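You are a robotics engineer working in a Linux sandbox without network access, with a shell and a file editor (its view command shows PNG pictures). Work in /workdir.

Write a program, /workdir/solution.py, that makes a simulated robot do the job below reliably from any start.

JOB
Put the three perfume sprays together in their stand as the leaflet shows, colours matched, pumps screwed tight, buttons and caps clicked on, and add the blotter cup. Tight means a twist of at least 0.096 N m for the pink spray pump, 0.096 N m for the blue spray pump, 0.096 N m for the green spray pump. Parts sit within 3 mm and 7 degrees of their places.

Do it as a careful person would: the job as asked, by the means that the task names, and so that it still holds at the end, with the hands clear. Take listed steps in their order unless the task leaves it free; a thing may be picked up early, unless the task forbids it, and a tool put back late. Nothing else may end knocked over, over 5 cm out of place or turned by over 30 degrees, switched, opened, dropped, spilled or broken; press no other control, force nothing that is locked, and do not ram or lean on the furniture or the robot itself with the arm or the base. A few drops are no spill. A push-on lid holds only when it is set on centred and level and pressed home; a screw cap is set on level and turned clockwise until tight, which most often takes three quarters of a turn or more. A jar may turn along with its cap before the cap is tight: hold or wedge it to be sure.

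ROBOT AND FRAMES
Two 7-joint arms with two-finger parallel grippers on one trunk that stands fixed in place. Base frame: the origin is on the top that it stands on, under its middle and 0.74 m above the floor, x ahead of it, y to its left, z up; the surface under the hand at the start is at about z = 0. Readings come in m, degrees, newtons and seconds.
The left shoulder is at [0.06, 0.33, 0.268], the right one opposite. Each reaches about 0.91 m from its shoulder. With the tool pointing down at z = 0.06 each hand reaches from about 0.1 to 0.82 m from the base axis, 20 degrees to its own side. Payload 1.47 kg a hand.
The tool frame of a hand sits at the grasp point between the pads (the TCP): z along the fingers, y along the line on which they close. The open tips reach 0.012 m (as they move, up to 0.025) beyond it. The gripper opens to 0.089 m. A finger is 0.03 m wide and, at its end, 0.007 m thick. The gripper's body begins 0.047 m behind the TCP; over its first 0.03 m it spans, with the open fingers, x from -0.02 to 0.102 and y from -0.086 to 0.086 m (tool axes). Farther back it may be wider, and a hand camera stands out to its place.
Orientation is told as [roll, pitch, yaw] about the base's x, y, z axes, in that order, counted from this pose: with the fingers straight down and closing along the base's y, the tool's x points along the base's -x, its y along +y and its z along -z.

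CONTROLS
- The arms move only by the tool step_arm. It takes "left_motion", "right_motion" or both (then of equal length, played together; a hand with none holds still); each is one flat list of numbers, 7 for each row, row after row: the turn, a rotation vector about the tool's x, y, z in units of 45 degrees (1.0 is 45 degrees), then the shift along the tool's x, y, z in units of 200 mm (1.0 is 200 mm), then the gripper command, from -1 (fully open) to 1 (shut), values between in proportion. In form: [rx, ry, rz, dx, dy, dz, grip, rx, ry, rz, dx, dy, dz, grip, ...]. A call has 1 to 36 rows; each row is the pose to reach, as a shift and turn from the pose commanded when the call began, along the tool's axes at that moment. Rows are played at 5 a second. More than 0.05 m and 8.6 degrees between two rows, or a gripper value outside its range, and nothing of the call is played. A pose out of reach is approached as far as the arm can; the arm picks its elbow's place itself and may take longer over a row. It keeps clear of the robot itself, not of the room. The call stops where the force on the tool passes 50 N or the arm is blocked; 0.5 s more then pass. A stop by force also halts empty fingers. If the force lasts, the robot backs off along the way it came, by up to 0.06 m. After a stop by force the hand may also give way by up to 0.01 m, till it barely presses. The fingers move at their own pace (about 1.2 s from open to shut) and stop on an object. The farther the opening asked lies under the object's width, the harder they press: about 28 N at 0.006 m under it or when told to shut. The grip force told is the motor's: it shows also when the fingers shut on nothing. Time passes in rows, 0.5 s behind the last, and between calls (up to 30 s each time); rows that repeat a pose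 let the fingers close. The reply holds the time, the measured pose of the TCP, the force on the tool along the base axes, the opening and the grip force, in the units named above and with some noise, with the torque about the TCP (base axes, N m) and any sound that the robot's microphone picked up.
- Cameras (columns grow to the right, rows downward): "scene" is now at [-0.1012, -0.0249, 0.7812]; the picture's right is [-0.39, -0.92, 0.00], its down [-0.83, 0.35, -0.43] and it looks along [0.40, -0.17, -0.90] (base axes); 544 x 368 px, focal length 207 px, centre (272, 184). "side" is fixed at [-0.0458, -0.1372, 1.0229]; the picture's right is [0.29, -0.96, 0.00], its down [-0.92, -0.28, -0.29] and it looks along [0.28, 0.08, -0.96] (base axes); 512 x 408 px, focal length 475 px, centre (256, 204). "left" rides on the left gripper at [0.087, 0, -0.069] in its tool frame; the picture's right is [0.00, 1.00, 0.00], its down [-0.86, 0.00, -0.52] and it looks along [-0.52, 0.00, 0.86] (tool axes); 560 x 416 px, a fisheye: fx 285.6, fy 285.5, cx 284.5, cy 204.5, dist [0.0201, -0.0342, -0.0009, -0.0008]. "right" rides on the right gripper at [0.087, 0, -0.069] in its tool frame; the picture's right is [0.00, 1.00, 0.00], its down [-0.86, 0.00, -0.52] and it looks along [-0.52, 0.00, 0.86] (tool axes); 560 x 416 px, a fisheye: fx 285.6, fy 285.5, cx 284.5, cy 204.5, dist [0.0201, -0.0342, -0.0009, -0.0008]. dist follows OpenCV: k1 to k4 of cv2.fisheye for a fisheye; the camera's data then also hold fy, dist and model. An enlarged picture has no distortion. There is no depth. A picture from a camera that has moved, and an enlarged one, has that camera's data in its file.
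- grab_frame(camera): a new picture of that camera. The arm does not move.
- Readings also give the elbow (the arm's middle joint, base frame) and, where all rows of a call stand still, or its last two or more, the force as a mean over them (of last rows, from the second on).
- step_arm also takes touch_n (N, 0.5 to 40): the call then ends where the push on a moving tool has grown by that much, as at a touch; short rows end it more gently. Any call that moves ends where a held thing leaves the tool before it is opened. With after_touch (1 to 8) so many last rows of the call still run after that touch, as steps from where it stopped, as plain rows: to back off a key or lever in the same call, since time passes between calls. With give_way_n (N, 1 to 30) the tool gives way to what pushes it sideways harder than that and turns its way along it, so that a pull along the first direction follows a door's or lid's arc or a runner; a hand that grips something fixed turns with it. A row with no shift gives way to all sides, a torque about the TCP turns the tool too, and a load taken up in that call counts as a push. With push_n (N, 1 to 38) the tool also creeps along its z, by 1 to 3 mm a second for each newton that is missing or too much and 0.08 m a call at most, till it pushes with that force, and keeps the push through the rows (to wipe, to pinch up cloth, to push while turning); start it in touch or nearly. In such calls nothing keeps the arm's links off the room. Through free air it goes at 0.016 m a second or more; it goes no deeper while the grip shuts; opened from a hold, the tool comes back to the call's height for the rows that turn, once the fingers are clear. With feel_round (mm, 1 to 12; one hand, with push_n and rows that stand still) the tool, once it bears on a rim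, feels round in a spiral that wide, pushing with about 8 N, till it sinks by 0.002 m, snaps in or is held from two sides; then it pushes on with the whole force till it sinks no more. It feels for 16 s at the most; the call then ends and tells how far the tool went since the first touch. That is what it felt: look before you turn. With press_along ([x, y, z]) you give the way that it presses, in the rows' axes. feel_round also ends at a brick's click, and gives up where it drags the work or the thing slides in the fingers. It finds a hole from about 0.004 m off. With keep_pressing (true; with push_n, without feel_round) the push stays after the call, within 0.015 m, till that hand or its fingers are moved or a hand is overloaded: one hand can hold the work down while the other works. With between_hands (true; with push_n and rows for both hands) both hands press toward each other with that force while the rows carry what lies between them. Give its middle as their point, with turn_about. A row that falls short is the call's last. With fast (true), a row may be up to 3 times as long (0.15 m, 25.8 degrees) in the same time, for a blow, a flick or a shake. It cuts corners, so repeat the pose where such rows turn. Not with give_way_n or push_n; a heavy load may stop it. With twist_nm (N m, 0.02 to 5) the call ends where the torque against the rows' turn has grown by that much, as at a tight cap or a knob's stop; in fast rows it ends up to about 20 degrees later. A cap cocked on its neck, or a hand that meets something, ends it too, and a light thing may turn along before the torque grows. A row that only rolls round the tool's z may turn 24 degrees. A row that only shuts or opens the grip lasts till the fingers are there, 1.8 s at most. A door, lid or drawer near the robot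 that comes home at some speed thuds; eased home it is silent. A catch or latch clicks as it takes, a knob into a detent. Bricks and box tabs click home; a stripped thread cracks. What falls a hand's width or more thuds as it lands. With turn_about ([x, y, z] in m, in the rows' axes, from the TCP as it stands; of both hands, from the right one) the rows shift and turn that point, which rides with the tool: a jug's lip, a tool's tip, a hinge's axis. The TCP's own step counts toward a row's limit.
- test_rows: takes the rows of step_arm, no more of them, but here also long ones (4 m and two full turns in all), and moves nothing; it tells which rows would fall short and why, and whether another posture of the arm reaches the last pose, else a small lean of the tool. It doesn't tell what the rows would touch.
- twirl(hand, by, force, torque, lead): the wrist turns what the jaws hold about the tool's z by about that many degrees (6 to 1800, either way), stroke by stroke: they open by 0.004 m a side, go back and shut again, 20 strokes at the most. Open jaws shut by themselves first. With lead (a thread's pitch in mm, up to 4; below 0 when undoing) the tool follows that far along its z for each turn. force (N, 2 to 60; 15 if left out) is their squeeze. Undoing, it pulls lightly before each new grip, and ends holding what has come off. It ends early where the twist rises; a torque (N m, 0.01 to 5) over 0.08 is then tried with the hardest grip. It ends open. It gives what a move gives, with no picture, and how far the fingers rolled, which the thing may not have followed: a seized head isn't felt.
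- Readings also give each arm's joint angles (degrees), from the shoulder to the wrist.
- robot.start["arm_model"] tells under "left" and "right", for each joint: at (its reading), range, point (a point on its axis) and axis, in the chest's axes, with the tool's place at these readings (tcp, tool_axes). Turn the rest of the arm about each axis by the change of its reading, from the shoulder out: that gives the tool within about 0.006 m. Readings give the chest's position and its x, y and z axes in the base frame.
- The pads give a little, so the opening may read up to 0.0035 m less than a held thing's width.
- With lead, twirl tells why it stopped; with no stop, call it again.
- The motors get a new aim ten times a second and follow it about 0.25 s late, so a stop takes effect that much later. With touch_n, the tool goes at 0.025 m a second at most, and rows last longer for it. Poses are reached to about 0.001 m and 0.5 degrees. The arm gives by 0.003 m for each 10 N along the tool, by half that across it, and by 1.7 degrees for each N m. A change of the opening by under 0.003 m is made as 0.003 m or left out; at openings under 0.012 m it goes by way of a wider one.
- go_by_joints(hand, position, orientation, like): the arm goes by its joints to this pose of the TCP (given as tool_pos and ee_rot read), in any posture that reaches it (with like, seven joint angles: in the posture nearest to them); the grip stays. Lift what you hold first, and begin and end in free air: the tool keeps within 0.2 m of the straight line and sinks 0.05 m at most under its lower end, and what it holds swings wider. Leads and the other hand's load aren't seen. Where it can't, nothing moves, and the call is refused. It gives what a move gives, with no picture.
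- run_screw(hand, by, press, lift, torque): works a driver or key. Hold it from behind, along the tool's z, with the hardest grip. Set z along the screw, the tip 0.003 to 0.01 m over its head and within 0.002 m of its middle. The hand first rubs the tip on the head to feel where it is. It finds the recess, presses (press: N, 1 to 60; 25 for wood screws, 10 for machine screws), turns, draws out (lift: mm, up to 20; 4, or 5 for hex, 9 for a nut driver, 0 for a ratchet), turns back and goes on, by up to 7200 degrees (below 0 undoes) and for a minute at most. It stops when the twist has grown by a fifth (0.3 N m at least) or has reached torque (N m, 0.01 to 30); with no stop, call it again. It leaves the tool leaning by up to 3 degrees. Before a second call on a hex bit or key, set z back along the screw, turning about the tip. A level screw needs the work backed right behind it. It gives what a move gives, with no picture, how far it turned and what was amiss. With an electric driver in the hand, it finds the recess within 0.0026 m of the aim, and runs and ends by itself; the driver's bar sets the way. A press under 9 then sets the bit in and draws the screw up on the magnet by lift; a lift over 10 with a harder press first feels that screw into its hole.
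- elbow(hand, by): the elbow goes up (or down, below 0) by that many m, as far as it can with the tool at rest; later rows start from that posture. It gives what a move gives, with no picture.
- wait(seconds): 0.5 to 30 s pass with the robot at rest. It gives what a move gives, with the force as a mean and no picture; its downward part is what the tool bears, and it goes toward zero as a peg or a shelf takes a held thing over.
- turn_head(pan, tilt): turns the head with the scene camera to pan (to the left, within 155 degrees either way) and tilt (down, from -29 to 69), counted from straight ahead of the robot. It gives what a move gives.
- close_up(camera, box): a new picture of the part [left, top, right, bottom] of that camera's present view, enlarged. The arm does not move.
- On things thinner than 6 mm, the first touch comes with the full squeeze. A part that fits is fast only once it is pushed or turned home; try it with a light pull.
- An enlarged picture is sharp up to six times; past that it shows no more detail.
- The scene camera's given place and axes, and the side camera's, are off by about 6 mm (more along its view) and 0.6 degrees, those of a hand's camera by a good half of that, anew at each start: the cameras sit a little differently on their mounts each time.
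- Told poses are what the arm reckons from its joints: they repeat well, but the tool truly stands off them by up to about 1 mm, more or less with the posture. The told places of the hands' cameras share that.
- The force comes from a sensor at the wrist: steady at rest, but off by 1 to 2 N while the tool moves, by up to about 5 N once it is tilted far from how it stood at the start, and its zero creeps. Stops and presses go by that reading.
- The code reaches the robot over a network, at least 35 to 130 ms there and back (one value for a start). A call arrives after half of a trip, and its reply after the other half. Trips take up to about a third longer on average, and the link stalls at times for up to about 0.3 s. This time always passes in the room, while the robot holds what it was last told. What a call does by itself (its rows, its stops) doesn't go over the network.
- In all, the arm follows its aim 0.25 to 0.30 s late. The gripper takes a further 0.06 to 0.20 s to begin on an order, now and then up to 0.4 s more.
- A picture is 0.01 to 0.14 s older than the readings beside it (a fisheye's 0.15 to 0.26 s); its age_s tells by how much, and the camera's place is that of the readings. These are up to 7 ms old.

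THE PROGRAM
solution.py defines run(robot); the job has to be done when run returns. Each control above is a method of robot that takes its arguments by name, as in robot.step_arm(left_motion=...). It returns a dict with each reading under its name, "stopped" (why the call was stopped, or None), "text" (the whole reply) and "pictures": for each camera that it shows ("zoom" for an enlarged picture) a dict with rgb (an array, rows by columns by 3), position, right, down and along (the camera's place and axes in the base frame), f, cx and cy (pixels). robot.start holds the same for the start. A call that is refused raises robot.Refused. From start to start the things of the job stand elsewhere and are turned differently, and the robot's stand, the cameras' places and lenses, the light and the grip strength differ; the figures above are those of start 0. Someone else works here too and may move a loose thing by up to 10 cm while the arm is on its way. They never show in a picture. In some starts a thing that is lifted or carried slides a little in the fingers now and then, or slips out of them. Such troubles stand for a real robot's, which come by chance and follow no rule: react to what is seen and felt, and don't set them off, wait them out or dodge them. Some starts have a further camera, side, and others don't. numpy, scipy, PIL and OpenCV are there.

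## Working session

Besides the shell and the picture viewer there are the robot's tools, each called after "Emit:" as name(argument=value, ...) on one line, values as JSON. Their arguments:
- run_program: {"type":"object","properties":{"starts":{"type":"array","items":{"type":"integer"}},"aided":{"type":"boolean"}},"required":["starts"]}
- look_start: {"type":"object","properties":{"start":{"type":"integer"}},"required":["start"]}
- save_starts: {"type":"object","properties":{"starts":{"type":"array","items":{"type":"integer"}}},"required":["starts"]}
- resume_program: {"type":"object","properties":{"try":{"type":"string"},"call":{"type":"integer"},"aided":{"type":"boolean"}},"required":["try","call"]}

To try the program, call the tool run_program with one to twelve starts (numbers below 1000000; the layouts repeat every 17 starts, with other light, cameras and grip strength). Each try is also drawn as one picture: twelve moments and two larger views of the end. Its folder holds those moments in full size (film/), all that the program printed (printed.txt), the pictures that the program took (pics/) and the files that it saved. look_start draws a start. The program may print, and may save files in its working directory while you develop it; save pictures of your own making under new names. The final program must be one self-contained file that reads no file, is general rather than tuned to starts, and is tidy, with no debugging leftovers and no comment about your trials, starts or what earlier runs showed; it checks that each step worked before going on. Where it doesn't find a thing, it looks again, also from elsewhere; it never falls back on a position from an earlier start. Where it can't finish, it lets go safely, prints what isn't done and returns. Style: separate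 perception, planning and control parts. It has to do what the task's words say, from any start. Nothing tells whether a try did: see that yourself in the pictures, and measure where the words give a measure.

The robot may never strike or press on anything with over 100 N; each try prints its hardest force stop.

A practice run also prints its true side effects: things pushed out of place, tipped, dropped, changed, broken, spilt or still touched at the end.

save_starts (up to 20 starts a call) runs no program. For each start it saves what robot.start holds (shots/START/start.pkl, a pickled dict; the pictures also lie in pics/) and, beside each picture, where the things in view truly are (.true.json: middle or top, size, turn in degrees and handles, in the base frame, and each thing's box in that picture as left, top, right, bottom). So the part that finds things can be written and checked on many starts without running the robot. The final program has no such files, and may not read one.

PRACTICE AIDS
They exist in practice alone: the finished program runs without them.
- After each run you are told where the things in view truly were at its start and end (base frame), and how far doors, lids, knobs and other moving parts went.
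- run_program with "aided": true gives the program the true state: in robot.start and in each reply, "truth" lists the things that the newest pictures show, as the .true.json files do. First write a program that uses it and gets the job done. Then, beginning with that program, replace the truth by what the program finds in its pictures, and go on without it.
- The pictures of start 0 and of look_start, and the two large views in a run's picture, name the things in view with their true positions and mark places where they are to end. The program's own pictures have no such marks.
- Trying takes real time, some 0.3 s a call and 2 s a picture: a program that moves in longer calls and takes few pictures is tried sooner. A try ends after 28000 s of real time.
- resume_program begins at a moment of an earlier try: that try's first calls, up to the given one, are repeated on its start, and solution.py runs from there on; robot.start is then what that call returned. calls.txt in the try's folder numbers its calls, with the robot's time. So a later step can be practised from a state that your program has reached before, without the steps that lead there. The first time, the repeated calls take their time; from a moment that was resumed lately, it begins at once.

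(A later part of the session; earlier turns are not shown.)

```bash
cd /workdir && cat src/90_job.py src/80_skills.py
```

```text
# ----------------------------------------------------------------------------
# The job
# ----------------------------------------------------------------------------

class Job:
    TRIES = 16     # steps with one part before it is given up
    PLANS = 30     # plans for one step that the robot may turn down

    def __init__(self, robot):
        self.crew = Crew(robot)
        self.world = self.crew.world
        self.planner = Planner(self.world, {hand: arm.chain for hand, arm in self.crew.arms.items()})
        self.handler = Handler(self.crew)
        self.grip = None         # on the part that was picked last
        self.done = set()

    @property
    def arm(self):
        return self.crew.arms[self.planner.busy_hand]

    def missing(self):
        return [part for part in kit_parts() if part.name not in self.world]

    def take_stock(self):
        self.crew.prepare()
        views = []
        for turned in (0, 12, -12):
            if self.missing() or not self.world.pockets:
                with contextlib.suppress(Blocked):
                    views += self.crew.survey(self.missing(), self.crew.stations(turned), WORK_AREA)
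        if not self.world.pockets:
            raise Missing("the stand with its coloured strips is nowhere to be seen")
        self.crew.map_table(views)

    def vetted(self, make_plan, holds_of):
        """The best plan that the robot says it can follow."""
        for _ in range(self.PLANS):
            plan = make_plan()
            if not plan:
                break
            self.planner.busy_hand = plan.hand
            self.crew.make_way_for(self.arm)
            doubtful = self.crew.first_out_of_reach(self.arm, holds_of(plan))
            if doubtful and self.crew.unwind(self.arm):
                self.arm.grip(0.0)
                doubtful = self.crew.first_out_of_reach(self.arm, holds_of(plan))
            if not doubtful:
                return plan
            self.planner.vetoes[plan.hand].append(doubtful.tool)
        raise Stuck("no safe way to do the next step was found")

    def hover_over(self, part):
        """Go to a part that should sit on its seat. Returns it as seen, and the hold for working on it."""
        hold = self.vetted(lambda: self.planner.visit(part), lambda visit: [visit.hold]).hold
        return self.handler.hover_over(self.arm, part, hold)

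    def carry(self, part):
        """Take the part to its seat, or make a move toward that. Returns whether it clicked on."""
        transfer = self.vetted(lambda: self.planner.transfer(part), lambda plan: [plan.pick, plan.place])
        part, self.grip = self.world[transfer.goal.name], transfer.grip
        self.handler.pick(self.arm, part, transfer)
        if not is_on_seat(self.world, transfer.goal):
            self.planner.set_downs[part.name] += 1
            self.handler.set_down(self.arm, transfer.goal, transfer.place)
            return False
        clicked = self.handler.insert(self.arm, transfer.goal, transfer.place)
        self.handler.inspect(self.arm, self.world[part.name])
        return clicked

    def fasten(self, part):
        """Screw or press on a part that sits on its seat."""
        part, hold = self.hover_over(part)
        felt = (self.handler.screw if part.kind == "pump" else self.handler.press)(self.arm, part, hold)
        self.handler.inspect(self.arm, part)
        if not felt:
            raise Trouble(f"the {part.name} was not felt to go home")

    def look_on_seat(self, model):
        """Look for a part on its seat, from two sides if need be."""
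        for _ in range(2):
            with contextlib.suppress(Mislaid):
                return self.hover_over(model.at(seat_pose(self.world, model, SEATS[model.kind].loose)))
            self.planner.vetoes[self.arm.hand].append(self.handler.heading_for.tool)

    def look_on_table(self, model, stops, area):
        views = self.crew.survey(self.missing(), stops, area, propped=True)
        if model.name in self.world:
            self.world.clutter = self.world.clutter.cleared_round(self.world[model.name], views, self.world.others())

    def find_again(self, model):
        """Look for a part round where it was last, then everywhere. Its seat comes first if it was last above that."""
        last = self.world.last_seen.get(model.name)
        areas = [(self.crew.stations(near=last.centre), (last.centre - 0.2, last.centre + 0.2))] if last else []
        areas += [(self.crew.stations(turned), WORK_AREA) for turned in (12, -12, 0)]
        searches = [functools.partial(self.look_on_table, model, *area) for area in areas]
        above_seat = last and np.hypot(*seat_offset(self.world, last)[:2]) < 0.03
        searches.insert(0 if above_seat else 2, functools.partial(self.look_on_seat, model))
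        for search in searches:
            search()
            if model.name in self.world:
                return self.world[model.name]
        raise Missing(f"the {model.name} is nowhere to be seen")

    def find_stand_again(self):
        """Measure the stand afresh, and move along what sits in it."""
        world = self.world
        old, pockets = world["stand"], world.pockets
        seated = [thing for thing in world.others() if thing.kind in SEATS and is_on_seat(world, thing)]
        for thing in seated + [old]:
            world.forget(thing.name)
        world.pockets = {}
        for stops in (self.crew.stations(near=old.centre), self.crew.stations(12)):
            if not world.pockets:
                self.crew.survey([], stops, WORK_AREA)
        if not world.pockets:
            world.pockets = pockets
            world.put(old)
        for part in seated:
            world.put(part.at(world["stand"].pose @ inverse(old.pose) @ part.pose))

    def put_down(self):
        """Set what the hand holds down in an open place."""
        arm = self.arm
        held = self.crew.held[arm.hand]
        plan = self.planner.put_down(arm.hand, held.at(arm.pose @ held.pose), self.grip)
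        if not plan:
            raise Trouble(f"no place to set the {held.name} down was found")
        self.handler.set_down(arm, *plan)

    def start_afresh(self, model):
        """Forget what the arms could not reach and where the part and its neighbours were, and straighten the arm."""
        self.planner.forgive()
        for part in [model] + (loose_near(self.world, self.world[model.name], 0.08) if model.name in self.world else []):
            self.world.forget(part.name)
        self.crew.unwind(self.arm)

    def recover(self, trouble, model):
        print(f"Trouble: {trouble}.")
        if isinstance(trouble, (Blocked, Mislaid)) and self.handler.heading_for:
            self.planner.vetoes[self.arm.hand].append(self.handler.heading_for.tool)
        self.handler.heading_for = None
        if isinstance(trouble, Dropped) and self.crew.held:
            lost = self.crew.held.pop(self.arm.hand)
            self.world.last_seen[lost.name] = lost.at(self.arm.pose @ lost.pose)
        self.handler.retreat(self.arm)
        if self.crew.held:
            self.put_down()
        if isinstance(trouble, Mislaid):
            if trouble.thing.kind == "stand" or trouble.thing.name in self.done:
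                self.find_stand_again()
            else:
                self.world.forget(trouble.thing.name)
        if isinstance(trouble, Stuck):
            self.start_afresh(model)

    def advance(self, model):
        """Take the next step with one part. Returns whether the part is fitted."""
        part = self.world[model.name] if model.name in self.world else self.find_again(model)
        if not is_on_seat(self.world, part):
            if not self.carry(part):
                return False
        elif SEATS[part.kind].loose:
            self.fasten(part)
        if seat_offset(self.world, self.world[part.name])[2] > SEATS[part.kind].home + 0.0032:
            raise Mislaid(self.world["stand"], f"the {part.name} is seen to stand too high")
        self.world.put(part.at(seat_pose(self.world, part, SEATS[part.kind].home)))
        return True

    def fit(self, model):
        """Take step after step with one part, and set right what goes wrong."""
        trouble, dead_ends = None, 0
        for _ in range(self.TRIES):
            try:
                if trouble:
                    self.recover(trouble, model)
                trouble = None
                if self.advance(model):
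                    self.done.add(model.name)
                    return
            except Trouble as latest:
                trouble, dead_ends = latest, dead_ends + isinstance(latest, Stuck)
                if isinstance(trouble, Missing) or dead_ends > 2:
                    raise
        raise Stuck(f"the {model.name} could not be fitted in {self.TRIES} steps")

    def do(self):
        self.take_stock()
        for model in kit_parts():
            if model.name not in self.done:
                self.planner.forgive()
                self.fit(model)

    def leave(self):
        """Set down what is still held, and take both hands clear."""
        with contextlib.suppress(Trouble):
            self.handler.retreat(self.arm)
        with contextlib.suppress(Trouble):
            if self.crew.held:
                self.put_down()
        for arm in self.crew.arms.values():
            with contextlib.suppress(Trouble):
                self.crew.park(arm)


def run(robot):
    job = Job(robot)
    try:
        job.do()
    except Trouble as trouble:
        print(f"Stopped: {trouble}.")
    finally:
        job.leave()
        undone = [part.name for part in kit_parts() if part.name not in job.done]
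        print("Not done: " + ", ".join(undone) if undone else "All parts are fitted.")


# ----------------------------------------------------------------------------
# Control: picking, placing and fastening
# ----------------------------------------------------------------------------

class Mislaid(Trouble):
    """A thing is not where it was thought to be."""

    def __init__(self, thing, message):
        super().__init__(message)
        self.thing = thing


class Missing(Trouble):
    """A thing was not found, wherever the cameras looked."""


class Stuck(Trouble):
    """No way to go on was found."""


class Handler:
    TOUCH = 4.0          # newtons at which a careful move ends
    ARM_ERROR = 0.0045   # how far off its known place an arm may find a thing that has not moved
    HARDEST_PRESS = 42.0
    TIGHT = 0.18         # newton metres, with a margin over what is asked
    # Where to try next when a part meets the rim of its seat: (toward the camera, across), in millimetres.
    NUDGES = ((0, 0), (0.8, 0), (-0.8, 0), (0, 0.7), (0, -0.7), (1.5, 0), (-1.5, 0),
              (0.8, 0.7), (-0.8, -0.7), (0.8, -0.7), (-0.8, 0.7))

    def __init__(self, crew):
        self.crew, self.world = crew, crew.world
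        self.trail = []          # poses by which the hand can get out of where it is, the last one first
        self.heading_for = None  # the hold that the hand is on its way to
        self.grip_width = 0.0    # what the fingers shut to on the part that they hold

    def watch(self, arm, point, radius):
        view = arm.look(point, radius)
        if arm.hand in self.crew.held:
            held = self.crew.held[arm.hand]
            view.blockers.append(held.at(view.tool @ held.pose))
        return view

    def measure(self, arm, thing, views, least=0.4):
        """Add a view of the thing to the views. Returns the thing as they all show it, if that is near its known place."""
        others, known = self.world.others(thing.name), self.world[thing.name]
        view = self.watch(arm, thing.centre, thing.radius + 0.015)
        # The stand's search is kept short, lest it take the foot of a brightly lit side for the top's edge.
        fit, reach = (fit_slab, 0.002) if thing.kind == "stand" else (functools.partial(fit_part, spin=6), 0.005)
        latest = fit(thing, [view], others, reach)
        if latest.samples > (60 if thing.kind == "stand" else 15) and latest.agreement < least:
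            raise Mislaid(thing, f"the {thing.name} is not seen where it was")
        views.append(view)
        seen = thing.at(fit(thing.at(latest.pose), views, others, 0.002).pose)
        distance, angle = gap_between(seen.pose, known.pose)
        if distance < self.ARM_ERROR and angle < 8:
            return seen
        message = f"the {thing.name} is {distance * 1000:.0f} mm and {angle:.0f} degrees off where it was"
        if thing.kind == "stand" or is_on_seat(self.world, known):
            raise Mislaid(thing, message)
        self.world.put(seen)
        raise Trouble(message)

    def creep(self, arm, pose):
        """Go on into a tight place, where nothing should be touched."""
        self.trail.append(arm.aim)
        if arm.feel(pose, self.TOUCH):
            raise Blocked(f"the {arm.hand} hand touched something on its way in")
        if gap_between(arm.pose, pose)[0] > 0.003:
            raise Blocked(f"the {arm.hand} arm fell short of a pose")

    def back_out(self, arm, way):
        start = arm.aim
        self.trail = [shifted(start, way[-1])]
        arm.move(*[shifted(start, offset) for offset in way], stride=0.012, slack=0.02)
        self.trail = []

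    def retreat(self, arm):
        """After trouble: back the way the hand came, and a little higher."""
        trail, self.trail = self.trail[::-1] or [arm.aim], []
        arm.move(*trail, shifted(trail[-1], np.clip(CRUISE - trail[-1][2, 3], 0, 0.04) * Z), stride=0.012, slack=0.08)

    def approach(self, arm, landmark, hold, short_by=0.0):
        """Bring the fingers to the hold, following the landmark as it is seen on the way.

        Returns the landmark as last seen, and the views of it.
        """
        self.crew.make_way_for(arm)
        self.heading_for, arm.asked_opening = hold, hold.opening
        self.crew.travel(arm, shifted(hold.tool, hold.empty[-1]))
        seen, views, outward = landmark, [], unit(hold.empty[0])
        for offset in [*hold.empty[-2::-1], 0.02 * outward, short_by * outward]:
            seen = self.measure(arm, seen, views)
            self.creep(arm, shifted(seen.pose @ inverse(landmark.pose) @ hold.tool, offset))
        return self.measure(arm, seen, views, least=0.2), views

    def pick(self, arm, part, transfer):
        hold, width = transfer.pick, transfer.grip.width
        seen, views = self.approach(arm, part, hold)
        turned = true_attitude(seen, views, self.world.others(part.name))
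        if angle_between(turned.axis, seen.axis) > 20:
            self.world.put(turned)
            raise Trouble(f"the {part.name} lies another way round than it seemed to")
        found = arm.grip(0.0)
        if not width - 0.004 < found < width + 0.002:
            arm.grip(hold.opening)
            raise Mislaid(part, f"the fingers shut to {found * 1000:.1f} mm on the {part.name}")
        seen = seen.at(fit_part(seen, views, self.world.others(), 0.002, 6, rise=0.0002).pose)
        self.crew.held[arm.hand] = clamped(seen, arm.pose, inverse(hold.tool) @ part.pose)
        self.grip_width = found
        self.world.forget(part.name)
        self.check_hold(arm, np.cross(arm.pose[:3, 1], Z))
        self.back_out(arm, hold.loaded)
        self.check_hold(arm)

    def check_hold(self, arm, way=-Z, knocked=False):
        """See that the part is still in the fingers, and how it lies there now. It is likeliest to slide that way."""
        held = self.crew.held[arm.hand]
        if arm.opening < 0.001:
            raise Dropped(f"the {held.name} is no longer between the fingers")
        regripped = self.regripped(arm)
        view = arm.look(transform(arm.pose, held.centre), held.radius + 0.015)
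        pose = fit_in_hand(held.at(view.tool @ held.pose), view, self.world.others(), way, knocked or regripped)
        self.crew.held[arm.hand] = held.at(inverse(view.tool) @ pose)
        if regripped:
            self.grip_width = arm.opening
            raise Trouble(f"the fingers have lost their grip on the {held.name} and caught it elsewhere")

    def regripped(self, arm):
        return arm.opening < 0.001 or abs(arm.opening - self.grip_width) > 0.002

    def locate(self, arm, support, hover):
        """Look at the support while going down to hover. Returns the small move by which this arm finds it off."""
        views = []
        seen = self.measure(arm, support.as_seated(), views)
        arm.move(hover)
        return self.measure(arm, seen, views).pose @ inverse(support.pose)

    def spun_to_suit(self, arm, goal, hold):
        """The goal's pose, spun about its axis as the hold has it."""
        spins = SPINS[::12] if goal.kind == "bottle" else SPINS
        return min(goal.pose @ spins, key=lambda pose: gap_between(pose, hold.tool @ self.crew.held[arm.hand].pose)[1])

    def descend(self, arm, goal, hold, nudge=(0, 0)):
        """Take the held part down to the goal, or till it touches. Returns the tool's pose for the goal."""
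        self.check_hold(arm, knocked=any(nudge))
        tool = self.spun_to_suit(arm, goal, hold) @ inverse(self.crew.held[arm.hand].pose)
        tool = shifted(tool, (nudge[0] * unit(np.cross(tool[:3, 1], -Z)) + nudge[1] * tool[:3, 1]) / 1000)
        self.trail = [shifted(tool, hold.loaded[-1] + 0.015 * Z)]
        arm.settle(shifted(tool, hold.loaded[-1] - 0.005 * Z))
        arm.feel(shifted(tool, -0.001 * Z), 3.0, 0.003)
        if self.regripped(arm):
            self.check_hold(arm)
        return tool

    def let_go(self, arm, goal, hold):
        arm.grip(hold.opening)
        del self.crew.held[arm.hand]
        self.world.put(goal)
        self.back_out(arm, hold.empty)

    def set_down(self, arm, goal, hold):
        """Put the held part on the table."""
        self.heading_for = hold
        self.crew.travel(arm, shifted(hold.tool, hold.loaded[-1] + 0.02 * Z))
        tool = self.descend(arm, goal, hold)
        if arm.pose[2, 3] > tool[2, 3] + 0.02:
            raise Blocked(f"the {goal.name} meets something above the table")
        self.let_go(arm, goal, hold)
        if goal.kind == "button":
            self.world.forget(goal.name)

    def insert(self, arm, goal, hold):
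        """Put the held part on its seat, and press it on if it is a button or cap. Returns whether it clicked."""
        self.heading_for, link = hold, self.crew.link
        hover = shifted(hold.tool, hold.loaded[-1])
        self.crew.travel(arm, shifted(hover, 0.04 * Z))
        stroke = SEATS[goal.kind].loose - seat_offset(self.world, goal)[2] if goal.kind in PUSH_ON else 0.0
        goal = goal.at(self.locate(arm, self.world[support_of(goal)], hover) @ goal.pose)
        link.sounds.clear()
        tool = self.find_seat(arm, goal, hold, stroke)
        if goal.kind in PUSH_ON and not link.clicked():
            arm.push(self.HARDEST_PRESS, tool[2, 3], link.clicked)
        self.let_go(arm, goal, hold)
        return goal.kind in PUSH_ON and link.clicked()

    def find_seat(self, arm, goal, hold, stroke):
        """Lower the part till it bears on its seat, stroke over the goal. Where it meets a rim, try close by."""
        leeway = SEATS[goal.kind].leeway
        for nudge in self.NUDGES:
            tool = self.descend(arm, goal, hold, nudge)
            met, bearing = arm.pose[2, 3], tool[2, 3] + stroke
            if met > bearing + min(leeway, 0.003):
                arm.push(10.0, bearing)
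            yielded = met - arm.pose[2, 3] > 0.0008
            if arm.pose[2, 3] < bearing + leeway + 0.003 * yielded or self.crew.link.clicked():
                return tool
            arm.move(shifted(arm.aim, (tool[2, 3] + hold.loaded[-1][2] - 0.005 - arm.aim[2, 3]) * Z), stride=0.006)
        raise Blocked(f"the {goal.name} does not go down into its place")

    def inspect(self, arm, part):
        """Look whether the part sits on its seat, and how high. Returns it as seen."""
        seen = sight_on_seat(self.world, part, self.watch(arm, part.centre, part.radius + 0.02))
        if not seen:
            raise Mislaid(part, f"the {part.name} is not seen on its seat")
        return self.world.put(seen)

    def hover_over(self, arm, part, hold):
        """Inspect the part from the start of the way in. Returns it as seen, and the hold that suits its height."""
        self.heading_for, arm.asked_opening = hold, hold.opening
        self.crew.travel(arm, shifted(hold.tool, hold.empty[-1]))
        seen = self.inspect(arm, part)
        return seen, hold._replace(tool=shifted(hold.tool, seen.pose[:3, 3] - part.pose[:3, 3]))

    def screw(self, arm, part, hold):
        """Screw the pump on. Returns whether the twist rose to tight."""
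        self.approach(arm, self.world["stand"], hold)
        tight = any(arm.twirl(1500, self.TIGHT) for _ in range(3))
        arm.grip(hold.opening)
        self.back_out(arm, hold.empty)
        return tight

    def press(self, arm, part, hold):
        """Press the part on with shut fingertips. Returns whether it clicked, or bore the full force when home."""
        home = hold.tool[2, 3] + SEATS[part.kind].home - seat_offset(self.world, part)[2]
        self.approach(arm, self.world["stand"], hold, 0.005)
        self.crew.link.sounds.clear()
        arm.feel(shifted(arm.aim, (home - 0.002 - arm.aim[2, 3]) * Z), self.TOUCH, 0.002)
        force = arm.push(self.HARDEST_PRESS, home - 0.003, self.crew.link.clicked)
        fast = (self.crew.link.clicked() or force >= self.HARDEST_PRESS) and arm.pose[2, 3] < home + 0.003
        self.back_out(arm, hold.empty)
        return fast
```

```bash
cd /workdir && cat dev/build.py && python3 dev/build.py final && wc solution.py && python3 -c "import solution" && cat src/75_crew.py src/40_find.py; df -h /workdir | tail -1
```

```text
"""build.py [final] [extra.py ...]"""
import sys,glob
a=sys.argv[1:]; final='final' in a
fs=sorted(glob.glob('/workdir/src/*.py'))+[x for x in a if x!='final']+([] if final else ['/workdir/dev/hook.py'])
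open('/workdir/solution.py','w').write(''.join(open(f).read() for f in fs))
  2380  13817 119911 solution.py


# ----------------------------------------------------------------------------
# Control: moving about and looking for things
# ----------------------------------------------------------------------------

class Crew:
    """Both arms and what they know of the table. One arm works while the other waits aside."""

    def __init__(self, robot):
        self.link = Link(robot)
        self.arms = {hand: Arm(self.link, hand) for hand in HANDS}
        self.world = World([arm.chain.shoulder for arm in self.arms.values()])
        self.held = {}

    def route(self, arm, goal):
        held = self.held.get(arm.hand)
        openings = (arm.opening, arm.opening if held else arm.asked_opening)
        return plan_route(self.world, arm.chain, arm.joints, arm.aim, goal, openings, held)[0]

    def first_out_of_reach(self, arm, holds):
        """The first of the holds that the robot says it can't get to, taking them one after the other; or None."""
        poses, joints = [arm.aim], arm.joints
        for hold in holds:
            above = shifted(hold.tool, hold.loaded[-1] + 0.04 * Z)
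            route, joints = plan_route(self.world, arm.chain, joints, poses[-1], above, (hold.opening,))
            poses += route
            if not arm.reaches(poses, shifted(hold.tool, hold.empty[-1]), hold.tool):
                return hold
        return None

    def travel(self, arm, goal):
        """Take the hand to the goal over everything that stands between."""
        poses = self.route(arm, goal)
        if not arm.reaches(poses):
            self.unwind(arm)
            poses = self.route(arm, goal)
            if not arm.reaches(poses):
                raise Blocked(f"the {arm.hand} arm can't reach a pose")
        arm.move(*poses[:-2], slack=0.015)
        if goal[2, 3] < TALLEST and is_cramped(self.world, arm.chain, arm.joints, goal):
            self.unwind(arm)
            raise Blocked(f"the posture that the {arm.hand} arm took leaves it too little room")
        if gap_between(arm.pose, goal)[0] > 0.003:
            arm.move(*poses[-2:], slack=0.005)

    def unwind(self, arm):
        """Bring the arm into its plain posture, high up and far from the wall. Returns whether it had to move."""
        plain = shifted(station_pose(arm.chain, 0, 0.28, 0), 0.06 * Z)
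        distance, angle = gap_between(arm.pose, plain)
        if distance < 0.01 and angle < 5:
            return False
        arm.move(*self.route(arm, frame(arm.aim[:3, :3], plain[:3, 3])), slack=0.08)
        arm.take_posture(plain)
        return True

    def park(self, arm):
        aside = station_pose(arm.chain, *PARKING)
        if gap_between(arm.pose, aside)[0] > 0.02:
            self.travel(arm, aside)
        if arm.joints[0] < 0:
            with contextlib.suppress(Blocked):
                arm.take_posture(aside, TUCKED)

    def make_way_for(self, arm):
        """Park the other arm, and make this one ready if it is parked."""
        for other in self.arms.values():
            if other is not arm:
                self.park(other)
        if gap_between(arm.pose, station_pose(arm.chain, *PARKING))[0] < 0.02 and arm.joints[0] > 0:
            arm.take_posture(arm.aim)

    def prepare(self):
        """Raise both hands, and find out how their cameras sit."""
        for arm in self.arms.values():
            arm.move(shifted(arm.pose, (CRUISE - arm.pose[2, 3]) * Z))
        for arm in self.arms.values():
            self.make_way_for(arm)
            for station in STATIONS[:3]:
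                self.travel(arm, station_pose(arm.chain, *station))
                if arm.calibrate():
                    break

    def sweep(self, stops):
        """A wide view from each (arm, pose) that can be reached."""
        views = []
        for arm, pose in stops:
            with contextlib.suppress(Blocked):
                self.make_way_for(arm)
                self.travel(arm, pose)
                if arm.opening > 0.005:
                    arm.grip(0.0)
                views.append(arm.look())
        return views

    def zoom(self, views, targets):
        """Go back to where the views showed each (points, count) best. Returns each target's close-ups."""
        chosen = [best_views(views, points, self.world.others(), count) for points, count in targets]
        close_ups = [[] for _ in targets]
        for view in reversed(views):
            arm, wanted = self.arms[view.hand], [k for k, best in enumerate(chosen) if view in best]
            with contextlib.suppress(Blocked):
                if wanted:
                    self.make_way_for(arm)
                    self.travel(arm, view.tool)
                for k in wanted:
                    close_ups[k].append(arm.look(targets[k][0].mean(axis=0), 0.075))
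        return close_ups

    def survey(self, wanted, stops, area, propped=False):
        """Look for the wanted parts, and for stand and holder while they are not known. Returns the views."""
        world, views = self.world, self.sweep(stops)
        if not views:
            raise Blocked("no place to look from can be reached")
        slabs = [] if world.pockets else [find_slab(kind, views, world.fixtures) for kind in ("stand", "holder")]
        slabs = [world.put(slab) for slab in slabs if slab]
        spots = find_spots(sorted({part.solids[0].paint for part in wanted}), views, area, world.others())
        ball = lattice(0.012, 0.012, 3) + 0.02 * Z
        targets = [(place + ball, 4) for _, place in spots]
        targets += [(transform(slab.pose, [(x * along, y * 0.039, 0.014) for along in (0.03, 0.06, 0.09)]), 3)
                    for slab in slabs for x in (-1, 1) for y in (-1, 1)]
        close_ups = self.zoom(views, targets)
        for k, slab in enumerate(slabs):
            near = sum(close_ups[len(spots) + 4 * k:][:4], [])
            slab = world.put(slab.at(fit_slab(slab, near, world.others(), 0.003).pose))
            reading = slab.kind == "stand" and read_strips(slab, near, world.others(slab.name))
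            if reading:
                world.put(reading[0])
                world.pockets = reading[1]
        sightings = [sighting for (paint, place), near in zip(spots, close_ups) if len(near) > 1
                     for sighting in sight_parts([part for part in wanted if part.solids[0].paint == paint],
                                                 place, near, world.others(), propped)]
        for part in choose_parts(sightings, world.others()):
            world.put(part)
        return views + sum(close_ups, [])

    def map_table(self, views):
        """Make the views agree with each other, then measure all things again and map the rest."""
        world = self.world
        for arm in self.arms.values():
            own = [view for view in views if view.hand == arm.hand]
            arm.mount = refine_mount(own, arm.mount, list(world.things.values()), world.others())
            for view in own:
                view.set_mount(arm.mount)
        for thing in list(world.things.values()):
            slab = thing.kind in ("stand", "holder")
            points = transform(thing.pose, thing.vertices[::4])
            near = [view for view in views if view.shows(points).any()] if slab else best_views(
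                views, points, world.others(thing.name), 6)
            fit = fit_slab(thing, near, world.others(), 0.003) if slab else fit_part(thing, near, world.others(), 0.003, 5)
            world.put(thing.at(fit.pose))
        world.clutter = Clutter.carve(views, world.others())
        world.back = find_far_edge(views)

    def stations(self, turned=0, near=None):
        """Every station of both arms, or those with the best view near a place. turned (degrees) gives other ones."""
        stops = [(arm, station_pose(arm.chain, azimuth + turned * (azimuth < 60), *rest))
                 for arm in reversed(self.arms.values()) for azimuth, *rest in STATIONS]
        if near is None:
            return stops
        previews = [View(arm.lens, arm.hand, pose, arm.mount, 0.0, None) for arm, pose in stops]
        best = best_views(previews, near * (1, 1, 0) + lattice(0.06, 0.03), self.world.fixtures, 6)
        return [stop for stop, preview in zip(stops, previews) if preview in best]


# ----------------------------------------------------------------------------
# Perception: finding things in several views
# ----------------------------------------------------------------------------

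class Chart:
    """A level grid over part of the table; rows run along y, columns along x."""

    def __init__(self, low, high, cell):
        self.low, self.cell = np.array(low[:2]), cell
        self.size = tuple(int(n) for n in np.ceil((np.array(high[:2]) - self.low) / cell))

    def point(self, row, column):
        return np.append(self.low + self.cell * np.array([column, row]), 0)

    def places(self):
        """Every cell's point, by row and column."""
        x, y = (self.low[k] + self.cell * np.arange(self.size[k]) for k in (0, 1))
        return np.stack(np.meshgrid(x, y, 0), -1)[:, :, 0]

    def warp(self, view, image, z, method=cv2.INTER_LINEAR):
        """The image as it falls on the level plane at height z; 0 outside the picture."""
        mapping = view.plane_map(frame(origin=(*self.low, z))) * (self.cell, self.cell, 1)
        return cv2.warpPerspective(image, mapping, self.size, flags=method | cv2.WARP_INVERSE_MAP)

    def votes(self, views, paint, z):
        """The share of the views that see the paint at each place."""
        seen = sum(self.warp(view, view.unblocked.astype(np.float32), z) for view in views)
        return sum(self.warp(view, view.score(paint) * view.unblocked, z) for view in views) / (seen + 0.3)


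def best_views(views, points, others, count):
    """The views that show the points most fully and closely."""
    merits = []
    for view in views:
        shown = view.shows(points)
        for other in others + view.blockers:
            if shown.any():
                shown[shown] = ~hidden(view, points[shown], other)
        merits.append(shown.mean() ** 3 * np.sqrt(view.f / np.linalg.norm(view.eye - points.mean(axis=0))))
    return [views[k] for k in np.argsort(merits)[::-1][:count] if merits[k] > 0.1 * max(merits)]


def find_far_edge(views):
    """The x up to which the table is plainly seen."""
    chart = Chart((0.6, -0.8), (0.9, 0.9), 0.005)
    widths = (chart.votes(views, "table", 0) > 0.7).sum(axis=0) * chart.cell
    return chart.point(0, np.flatnonzero(widths > 0.08).max(initial=0))[0]


def find_slab(kind, views, others):
    """The stand or the pump holder, roughly, by its long level top; or None."""
    model = Thing(kind)
    top = model.solids[0]
    chart = Chart(*WORK_AREA, 0.004)
    votes = chart.votes(views, top.paint, top.centre[2] + top.half[2])
    line = np.arange(-40, 41) * chart.cell
    plane = np.stack(np.meshgrid(line, line, 0), -1)[:, :, 0]
    yaws, matches = range(0, 180, 3), []
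    for yaw in yaws:
        outside = Box(*(both_ways(half) for half in top.half[:2]), (-1, 1)).distance(plane @ turn(Z, yaw))
        inner, outer = outside < -0.002, (outside > 0.008) & (outside < 0.028)
        matches.append(cv2.filter2D(votes, -1, inner / inner.sum() - outer / outer.sum(), borderType=cv2.BORDER_CONSTANT))
    merits, best_yaws = np.max(matches, axis=0), np.argmax(matches, axis=0)
    peaks = np.argwhere((merits == ndimage.maximum_filter(merits, 31)) & (merits > max(0.2, 0.5 * merits.max())))
    fits = []
    for row, column in peaks:
        guess = model.at(frame(turn(Z, yaws[best_yaws[row, column]]), chart.point(row, column)))
        near = best_views(views, transform(guess.pose, top.skin(0.03)), others, 8)
        fits.append(fit_slab(slide_to_outline(guess, near, others, 0.03), near, others, 0.006))
    fit = max(fits, key=lambda fit: fit.agreement, default=None)
    return model.at(fit.pose) if fit and fit.agreement > 0.3 else None


def read_strips(stand, views, others):
    """The stand turned so that its coloured strips face its -y, and each colour's pocket; or None."""
    patch = np.array([(x, -0.0365, z) for x in np.linspace(-0.011, 0.011, 5) for z in (0.013, 0.0145, 0.016)])
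    readings = []
    for pose in (stand.pose, stand.pose @ frame(turn(Z, 180))):
        scores, weights = np.zeros((3, 3)), np.full((3, 1), 1.0)
        for view, (k, pocket) in itertools.product(views, enumerate(POCKETS)):
            points = transform(pose, patch + pocket * X)
            height = 0.011 * view.f * -unit(view.eye - points[7]) @ pose[:3, 1] / np.linalg.norm(view.eye - points[7])
            shown = view.shows(points) & (height > 2)
            for other in others + view.blockers:
                if shown.any():
                    shown &= ~hidden(view, points, other)
            weight = min(height, 8) * shown / len(points)
            scores[k] += [weight @ view.sample(view.score(colour), view.project(points)) for colour in COLOURS]
            weights[k] += weight.sum()
        for order in itertools.permutations(range(3)):
            readings.append(((scores / weights)[order, range(3)].sum(), pose, order))
    readings.sort(key=lambda reading: -reading[0])
    merit, pose, order = readings[0]
    if merit < 1.2 or merit - readings[1][0] < 0.4:
        return None
    return stand.at(pose), {colour: POCKETS[k] for colour, k in zip(COLOURS, order)}


def resting_axes(kind):
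    """The ways in which a part may rest on something level: one list of turns for each."""
    yaws = [turn(Z, yaw) for yaw in range(0, 360, 20)]
    lying = [yaw @ turn(Y, 90) for yaw in yaws]
    if kind == "bottle":
        return [yaws[:9], lying, [axes @ turn(Z, 90) for axes in lying]]
    if kind == "pump":
        return [lying[:9], lying[9:], [axes @ turn(Y, 27) for axes in lying]]
    return [yaws[:1], lying if kind == "cup" else lying[:9]]


def rested(part, axes, place, level):
    """The part turned so, with its main solid over the place, resting at that level."""
    pose = frame(axes, place - axes @ part.solids[0].centre)
    return part.at(shifted(pose, (level - part.at(pose).bottom) * Z))


def match_part(model, turns, place, level, views):
    """The turn and the shift near the place at which the model's outline suits the views best."""
    shifts, guesses = lattice(0.018 if model.radius > 0.025 else 0.009, 0.003), []
    for axes in turns:
        pose = rested(model, axes, place, level).pose
        merits, count = 0, 0
        for view, solid in itertools.product(views, model.solids[:2 if model.kind == "pump" else 1]):
            points, normals = outline_samples(view, pose, solid, 24)
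            merits = merits + contrast(view, solid.paint, transform(pose, points), normals, shifts, 0.003)
            count += len(points)
        guesses.append((merits.max() / count, shifted(pose, shifts[merits.argmax()])))
    return max(guesses, key=lambda guess: guess[0])


def levels_near(place, others):
    """Heights on which something at this place could rest."""
    levels = {0.0}
    for other in others:
        for solid in other.solids if other.kind in ("stand", "holder") else []:
            top = solid.centre[2] + solid.half[2]
            if solid.distance(transform(inverse(other.pose), place + top * Z)) < 0.015:
                levels |= {POCKET_FLOOR, STAND_TOP} if other.kind == "stand" else {0.008, 0.05}
    return levels


def find_spots(paints, views, area, known):
    """(paint, place) wherever most views agree on a paint above the table, apart from the known things."""
    chart = Chart(*area, 0.002)
    heights = np.arange(0.006, 0.066, 0.006)
    table = cv2.GaussianBlur(chart.votes(views, "table", 0), (0, 0), 10)
    spots = []
    for paint in paints:
        votes = np.max([cv2.GaussianBlur(chart.votes(views, paint, z), (0, 0), 1.2) for z in heights], axis=0)
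        peaks = (votes > 0.4) & (votes > 0.85 * ndimage.maximum_filter(votes, 17))
        labels, count = ndimage.label(ndimage.binary_dilation(peaks, iterations=2))
        for row, column in ndimage.center_of_mass(peaks, labels, range(1, count + 1)):
            place = chart.point(row, column)
            near = [thing for thing in known if thing.distance(place + np.outer(heights, Z)).min() < 0.003]
            on_table = table[int(row), int(column)] > 0.2 or any(thing.kind in ("stand", "holder") for thing in near)
            if on_table and not any(solid.paint == paint or thing.kind == "mast" for thing in near for solid in thing.solids):
                spots.append((paint, place))
    return spots


def sight_parts(models, place, views, others, propped):
    """How well each of the models, all of one paint, explains what the views show at the place.

    propped allows for a part that doesn't rest level.
    """
    guesses = [(*match_part(model, turns, place, level, views[:3]), model)
               for model in models for turns in resting_axes(model.kind) for level in levels_near(place, others)]
    sightings = []
    for merit, pose, model in sorted(guesses, key=lambda guess: -guess[0])[:4]:
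        if merit > 0.1:
            fit = fit_part(model.at(pose), views, others, 0.005, 12)
            sightings.append((fit.agreement * ramp(fit.samples, 0, 40), model.at(fit.pose), views))
            if propped and fit.agreement < 0.8:
                fit = fit_thing(model.at(fit.pose), views, others, 0.006, 20, 0.009)
                sightings.append(((fit.agreement - 0.2) * ramp(fit.samples, 0, 40), model.at(fit.pose), views))
    return sightings


def choose_parts(sightings, others):
    """The best sighting of each part, such that no two share a place."""
    found = []
    for agreement, part, views in sorted(sightings, key=lambda sighting: -sighting[0]):
        core = transform(part.pose, part.solids[0].centre)
        if agreement > 0.45 and not any(other.name == part.name or (other.kind != "stand" and other.distance(core) < 0.003)
                                        for other in found + others):
            found.append(true_attitude(part, views, others))
    return found


def bore_evidence(part, view, others):
    """Up to 1 if the view shows a button's or cap's bore at the end where the pose has it; down to -1 if at the other."""
    solid, bore = part.solids[0], BORES[part.kind]
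    pose = fit_across(part, view, others, 0.002).pose
    eye = transform(inverse(pose), view.eye)
    end, side = (solid.z[0], 1) if eye[2] < solid.centre[2] else (solid.z[1], -1)
    rings = transform(pose, [Cylinder.ring(r, end, 24) for r in (0.5 * bore, (bore + solid.r) / 2)])
    if not view.shows(rings).all() or any(hidden(view, rings[0], other).any() for other in others + view.blockers):
        return 0.0
    inner, outer = np.median(view.sample(view.tones()[2], view.project(rings)), axis=1)
    return side * ramp(-side * unit(eye - end * Z)[2], 0.15, 0.45) * (2 * ramp(outer - inner, 0.04, 0.2) - 1)


def true_attitude(part, views, others):
    """A button or cap, standing or lying and this way round or that, as the views show it. In doubt it stays as it is."""
    def misfit(guess):
        return np.mean([fit_across(guess, view, others, 0.002).misfit for view in views]) - 0.00005 * (guess is part)

    if part.kind not in BORES:
        return part
    attitudes = [np.eye(3)] + [turn(Z, yaw) @ turn(Y, 90) for yaw in range(0, 180, 45)]
    guesses = [rested(part, axes, part.centre, part.bottom) for axes in attitudes]
    best = min([part] + [part.at(fit_part(guess, views, others, 0.002, 25).pose) for guess in guesses], key=misfit)
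    if sum(bore_evidence(best, view, others) for view in views) + 0.1 * best.axis @ part.axis < 0:
        return part.at(nudged(best.pose, np.append(np.zeros(3), np.pi * best.pose[:3, 0]), best.centre))
    return best
/dev/vda        252G  5.3G   76G   7% /
```

Emit:
run_program(starts=[211,212,215,216], aided=false)

```text
start 211: the program ran to its end; ended at 1566 s after 931 calls; force stops 0; side effects: none; picture: runs/054_start211/film.png
truly, at the start (base frame, m): marble perfume stand middle [0.325, -0.095, 0.014], turned -90.0 degrees; pink perfume bottle middle [0.363, 0.089, 0.031], turned -7.0 degrees; blue perfume bottle middle [0.482, 0.133, 0.031], turned 143.0 degrees; green perfume bottle middle [0.408, -0.186, 0.031], turned 47.0 degrees; blotter cup middle [0.143, -0.128, 0.042], turned -88.0 degrees; pink spray pump middle [0.172, -0.331, 0.012], turned 147.0 degrees; pink spray button middle [0.368, 0.146, 0.007], turned -115.0 degrees; pink spray cap middle [0.175, -0.043, 0.014], turned -84.0 degrees; blue spray pump middle [0.245, -0.103, 0.012], turned -25.0 degrees; blue spray button middle [0.401, -0.132, 0.007], turned 96.0 degrees; blue spray cap middle [0.282, 0.193, 0.014], turned 175.0 degrees; green spray pump middle [0.396, -0.04, 0.012], turned -59.0 degrees; green spray button middle [0.313, 0.061, 0.007], turned -57.0 degrees; green spray cap middle [0.464, 0.031, 0.014], turned -176.0 degrees; pump holder middle [0.32, -0.29, 0.025], turned -90.0 degrees; perfume spray leaflet middle [0.614, -0.128, 0.133], turned -90.0 degrees
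truly, at the end (base frame, m): marble perfume stand middle [0.325, -0.095, 0.014], turned -90.0 degrees; pink perfume bottle middle [0.325, -0.002, 0.043], turned -90.0 degrees; blue perfume bottle middle [0.325, -0.064, 0.043], turned 91.0 degrees; green perfume bottle middle [0.325, -0.126, 0.043], turned 90.0 degrees; blotter cup middle [0.325, -0.188, 0.054], turned -73.0 degrees; pink spray pump middle [0.325, -0.002, 0.062], turned -26.0 degrees; pink spray button middle [0.325, -0.002, 0.092], turned -124.0 degrees; pink spray cap middle [0.325, -0.002, 0.091], turned -54.0 degrees; blue spray pump middle [0.325, -0.064, 0.062], turned 10.0 degrees; blue spray button middle [0.325, -0.064, 0.092], turned 80.0 degrees; blue spray cap middle [0.325, -0.064, 0.091], turned 155.0 degrees; green spray pump middle [0.325, -0.126, 0.062], turned 20.0 degrees; green spray button middle [0.325, -0.126, 0.092], turned -72.0 degrees; green spray cap middle [0.325, -0.126, 0.091], turned -71.0 degrees; stepped side middle [0.215, 0.67, 0.083], turned -90.0 degrees; stepped side middle [0.215, 0.625, 0.083], turned -90.0 degrees
Trouble: the part slipped out of the left hand.
All parts are fitted.

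start 212: the program ran to its end; ended at 1859 s after 1216 calls; force stops 0; side effects: none; picture: runs/054_start212/film.png
truly, at the start (base frame, m): marble perfume stand middle [0.325, 0.405, 0.014], turned -90.0 degrees; pink perfume bottle middle [0.269, 0.572, 0.031], turned -6.0 degrees; blue perfume bottle middle [0.343, 0.688, 0.031], turned 177.0 degrees; green perfume bottle middle [0.464, 0.629, 0.031], turned -102.0 degrees; blotter cup middle [0.442, 0.293, 0.042], turned 68.0 degrees; pink spray pump middle [0.392, 0.456, 0.012], turned 36.0 degrees; pink spray button middle [0.089, 0.544, 0.007], turned 114.0 degrees; pink spray cap middle [0.446, 0.37, 0.014], turned -128.0 degrees; blue spray pump middle [0.128, 0.058, 0.012], turned 132.0 degrees; blue spray cap middle [0.185, 0.495, 0.014], turned -119.0 degrees; green spray pump middle [0.248, 0.296, 0.012], turned -34.0 degrees; green spray button middle [0.179, 0.597, 0.007], turned 122.0 degrees; green spray cap middle [0.244, 0.429, 0.014], turned -131.0 degrees; powder brush middle [0.445, -0.017, 0.034], turned -90.0 degrees; orange eyeshadow pan middle [0.372, 0.016, 0.008], turned -90.0 degrees; green eyeshadow pan middle [0.372, -0.05, 0.008], turned -90.0 degrees
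truly, at the end (base frame, m): marble perfume stand middle [0.325, 0.405, 0.014], turned -90.0 degrees; pink perfume bottle middle [0.325, 0.498, 0.043], turned -90.0 degrees; blue perfume bottle middle [0.326, 0.436, 0.043], turned -90.0 degrees; green perfume bottle middle [0.325, 0.374, 0.043], turned -90.0 degrees; blotter cup middle [0.326, 0.312, 0.054], turned -172.0 degrees; pink spray pump middle [0.325, 0.498, 0.062], turned 44.0 degrees; pink spray button middle [0.325, 0.498, 0.092], turned 66.0 degrees; pink spray cap middle [0.325, 0.498, 0.091], turned 143.0 degrees; blue spray pump middle [0.326, 0.436, 0.062], turned -64.0 degrees; blue spray cap middle [0.326, 0.436, 0.091], turned -164.0 degrees; green spray pump middle [0.325, 0.374, 0.062], turned -135.0 degrees; green spray button middle [0.325, 0.374, 0.092], turned 80.0 degrees; green spray cap middle [0.325, 0.374, 0.091], turned -146.0 degrees; palette mirror middle [0.393, -0.47, 0.049], turned -90.0 degrees; eyeshadow brush middle [0.336, -0.47, 0.026], turned -90.0 degrees; brush holder middle [0.365, -0.47, 0.015], turned -90.0 degrees
Trouble: the blue button is not seen on its seat.
Trouble: the cup is not seen where it was.
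Trouble: the cup is not seen where it was.
All parts are fitted.

start 215: the program ran to its end; ended at 1682 s after 966 calls; force stops 0; side effects: none; picture: runs/054_start215/film.png
truly, at the start (base frame, m): marble perfume stand middle [0.329, -0.069, 0.014], turned -92.0 degrees; pink perfume bottle middle [0.18, -0.107, 0.031], turned -69.0 degrees; blue perfume bottle middle [0.319, 0.113, 0.031], turned -82.0 degrees; green perfume bottle middle [0.276, 0.237, 0.031], turned -86.0 degrees; blotter cup middle [0.457, -0.207, 0.042], turned -18.0 degrees; pink spray pump middle [0.417, -0.135, 0.012], turned 60.0 degrees; pink spray button middle [0.261, -0.005, 0.007], turned 149.0 degrees; pink spray cap middle [0.164, 0.04, 0.014], turned -47.0 degrees; blue spray pump middle [0.195, -0.362, 0.012], turned -70.0 degrees; blue spray button middle [0.125, -0.229, 0.007], turned 144.0 degrees; blue spray cap middle [0.139, 0.096, 0.014], turned -164.0 degrees; green spray pump middle [0.252, -0.127, 0.012], turned 172.0 degrees; green spray button middle [0.102, -0.12, 0.007], turned 10.0 degrees; green spray cap middle [0.481, 0.145, 0.014], turned 92.0 degrees; pump holder middle [0.32, -0.29, 0.025], turned -90.0 degrees; perfume spray leaflet middle [0.614, -0.13, 0.133], turned -92.0 degrees
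truly, at the end (base frame, m): marble perfume stand middle [0.329, -0.069, 0.014], turned -92.0 degrees; pink perfume bottle middle [0.332, 0.024, 0.043], turned -92.0 degrees; blue perfume bottle middle [0.331, -0.039, 0.043], turned -92.0 degrees; green perfume bottle middle [0.329, -0.1, 0.043], turned 88.0 degrees; blotter cup middle [0.327, -0.163, 0.054], turned 70.0 degrees; pink spray pump middle [0.332, 0.024, 0.062], turned 118.0 degrees; pink spray button middle [0.332, 0.024, 0.092], turned 133.0 degrees; pink spray cap middle [0.332, 0.024, 0.091], turned -64.0 degrees; blue spray pump middle [0.331, -0.039, 0.062], turned 58.0 degrees; blue spray cap middle [0.331, -0.039, 0.091], turned 165.0 degrees; green spray pump middle [0.329, -0.1, 0.062], turned 22.0 degrees; green spray cap middle [0.329, -0.1, 0.091], turned 90.0 degrees; stepped side middle [0.215, 0.67, 0.083], turned -90.0 degrees; stepped side middle [0.215, 0.625, 0.083], turned -90.0 degrees; tester stand sign middle [0.215, 0.58, 0.039], turned -180.0 degrees; tester palette middle [0.323, -0.735, 0.017], turned -90.0 degrees
Trouble: the right arm fell short of a pose (no stop was told).
Trouble: the green bottle meets something above the table.
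Trouble: the green bottle is 6 mm and 1 degrees off where it was.
Trouble: the pink button is not seen where it was.
Trouble: the green button is not seen on its seat.
Trouble: the left arm fell short of a pose (no stop was told).
All parts are fitted.

start 216: the program ran to its end; ended at 1522 s after 927 calls; force stops 0; side effects: none; picture: runs/054_start216/film.png
truly, at the start (base frame, m): marble perfume stand middle [0.36, -0.027, 0.014], turned -85.0 degrees; pink perfume bottle middle [0.359, 0.285, 0.031], turned -65.0 degrees; blue perfume bottle middle [0.222, 0.085, 0.031], turned -77.0 degrees; green perfume bottle middle [0.171, 0.264, 0.031], turned 129.0 degrees; blotter cup middle [0.127, -0.062, 0.042], turned 53.0 degrees; pink spray pump middle [0.28, -0.254, 0.02], turned 107.0 degrees; pink spray button middle [0.18, -0.299, 0.007], turned 167.0 degrees; pink spray cap middle [0.133, 0.129, 0.014], turned 42.0 degrees; blue spray pump middle [0.473, -0.198, 0.012], turned -169.0 degrees; blue spray button middle [0.236, -0.09, 0.007], turned -131.0 degrees; blue spray cap middle [0.342, 0.165, 0.014], turned -138.0 degrees; green spray pump middle [0.234, -0.192, 0.02], turned 4.0 degrees; green spray button middle [0.28, -0.089, 0.007], turned -42.0 degrees; green spray cap middle [0.111, 0.032, 0.014], turned 118.0 degrees; perfume spray leaflet middle [0.586, 0.026, 0.133], turned -85.0 degrees; pump holder middle [0.309, -0.214, 0.025], turned -87.0 degrees
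truly, at the end (base frame, m): marble perfume stand middle [0.36, -0.027, 0.014], turned -85.0 degrees; pink perfume bottle middle [0.352, 0.066, 0.043], turned -85.0 degrees; blue perfume bottle middle [0.357, 0.005, 0.043], turned -85.0 degrees; green perfume bottle middle [0.362, -0.057, 0.043], turned 95.0 degrees; blotter cup middle [0.368, -0.12, 0.054], turned -17.0 degrees; pink spray pump middle [0.352, 0.066, 0.062], turned 31.0 degrees; pink spray button middle [0.352, 0.066, 0.092], turned 132.0 degrees; pink spray cap middle [0.352, 0.066, 0.091], turned 17.0 degrees; blue spray pump middle [0.357, 0.005, 0.062], turned 67.0 degrees; blue spray button middle [0.357, 0.005, 0.092], turned -112.0 degrees; blue spray cap middle [0.357, 0.005, 0.091], turned -148.0 degrees; green spray pump middle [0.362, -0.057, 0.062], turned 173.0 degrees; green spray button middle [0.362, -0.057, 0.092], turned -38.0 degrees; green spray cap middle [0.362, -0.057, 0.091], turned 108.0 degrees; stepped side middle [0.215, 0.675, 0.083], turned -90.0 degrees; stepped side middle [0.215, 0.72, 0.083], turned -90.0 degrees
Trouble: the pink pump is 5 mm and 1 degrees off where it was.
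Trouble: the green pump is 5 mm and 1 degrees off where it was.
Trouble: the left arm fell short of a pose (no stop was told).
All parts are fitted.
```

```bash
cd /workdir; cp solution.py dev/solution_054.py; ls runs/054_start215 runs/054_start215/pics | head -20; ls runs/054_start215/pics | wc -l; head -5 runs/054_start215/calls.txt | cut -c1-300; cat dev/calls.py; cat dev/pics.py
```

```text
runs/054_start215:
calls.txt
film
film.png
pics
printed.txt
solution.py

runs/054_start215/pics:
000_left.json
000_left.png
000_right.json
000_right.png
000_scene.json
000_scene.png
000_side.json
000_side.png
013_zoom.json
013_zoom.png
015_zoom.json
620
1 2.0 s step_arm
2 3.3 s step_arm
3 3.5 s test_rows
4 8.2 s step_arm
5 12.9 s step_arm
import pickle,sys,numpy as np
from logs import read
L=read(sys.argv[1]); a,b=int(sys.argv[2]),int(sys.argv[3])
for k in range(len(L))[a:b or None]:
    n,kw,r=L[k]
    if n=='close_up': print(k,n); continue
    h='left' if 'left_motion' in kw or kw.get('hand')=='left' else 'right'
    if isinstance(r,str): print(k,n,r); continue
    o={x:v for x,v in kw.items() if 'motion' not in x}
    if h+'_tool_pos' not in r: print(k,n,h,r['text'][:300]); continue
    print(k,n,h,len(kw.get(h+'_motion',[]))//7,o or '',r['t'],r[h+'_tool_pos'],r[h+'_ee_rot'],'J',np.round(r[h+'_joint angles']).astype(int).tolist(),'F',r[h+'_ft_force'],'w',r[h+'_grip_width'],r['stopped'] or '',*[l for l in r['text'].splitlines() if l.startswith(('heard','note'))])
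    if len(sys.argv)>4: print(r['text'].splitlines()[0][:400])
"""pics.py folder cols size k k k ... (k:x,y,half crops)"""
import sys; from logs import *; from mont import mont
L=read(sys.argv[1]); ims=[]
for a in sys.argv[4:]:
    k,*c=a.replace(':',',').split(','); im=next(iter(full(L[int(k)][2])['pictures'].values()))['rgb'][...,::-1].copy()
    if c: x,y,h=map(int,c); im=im[max(y-h,0):y+h,max(x-h,0):x+h]
    ims.append(im)
mont(ims,'/workdir/dev/a.png',int(sys.argv[2]),int(sys.argv[3]),sys.argv[4:])
```

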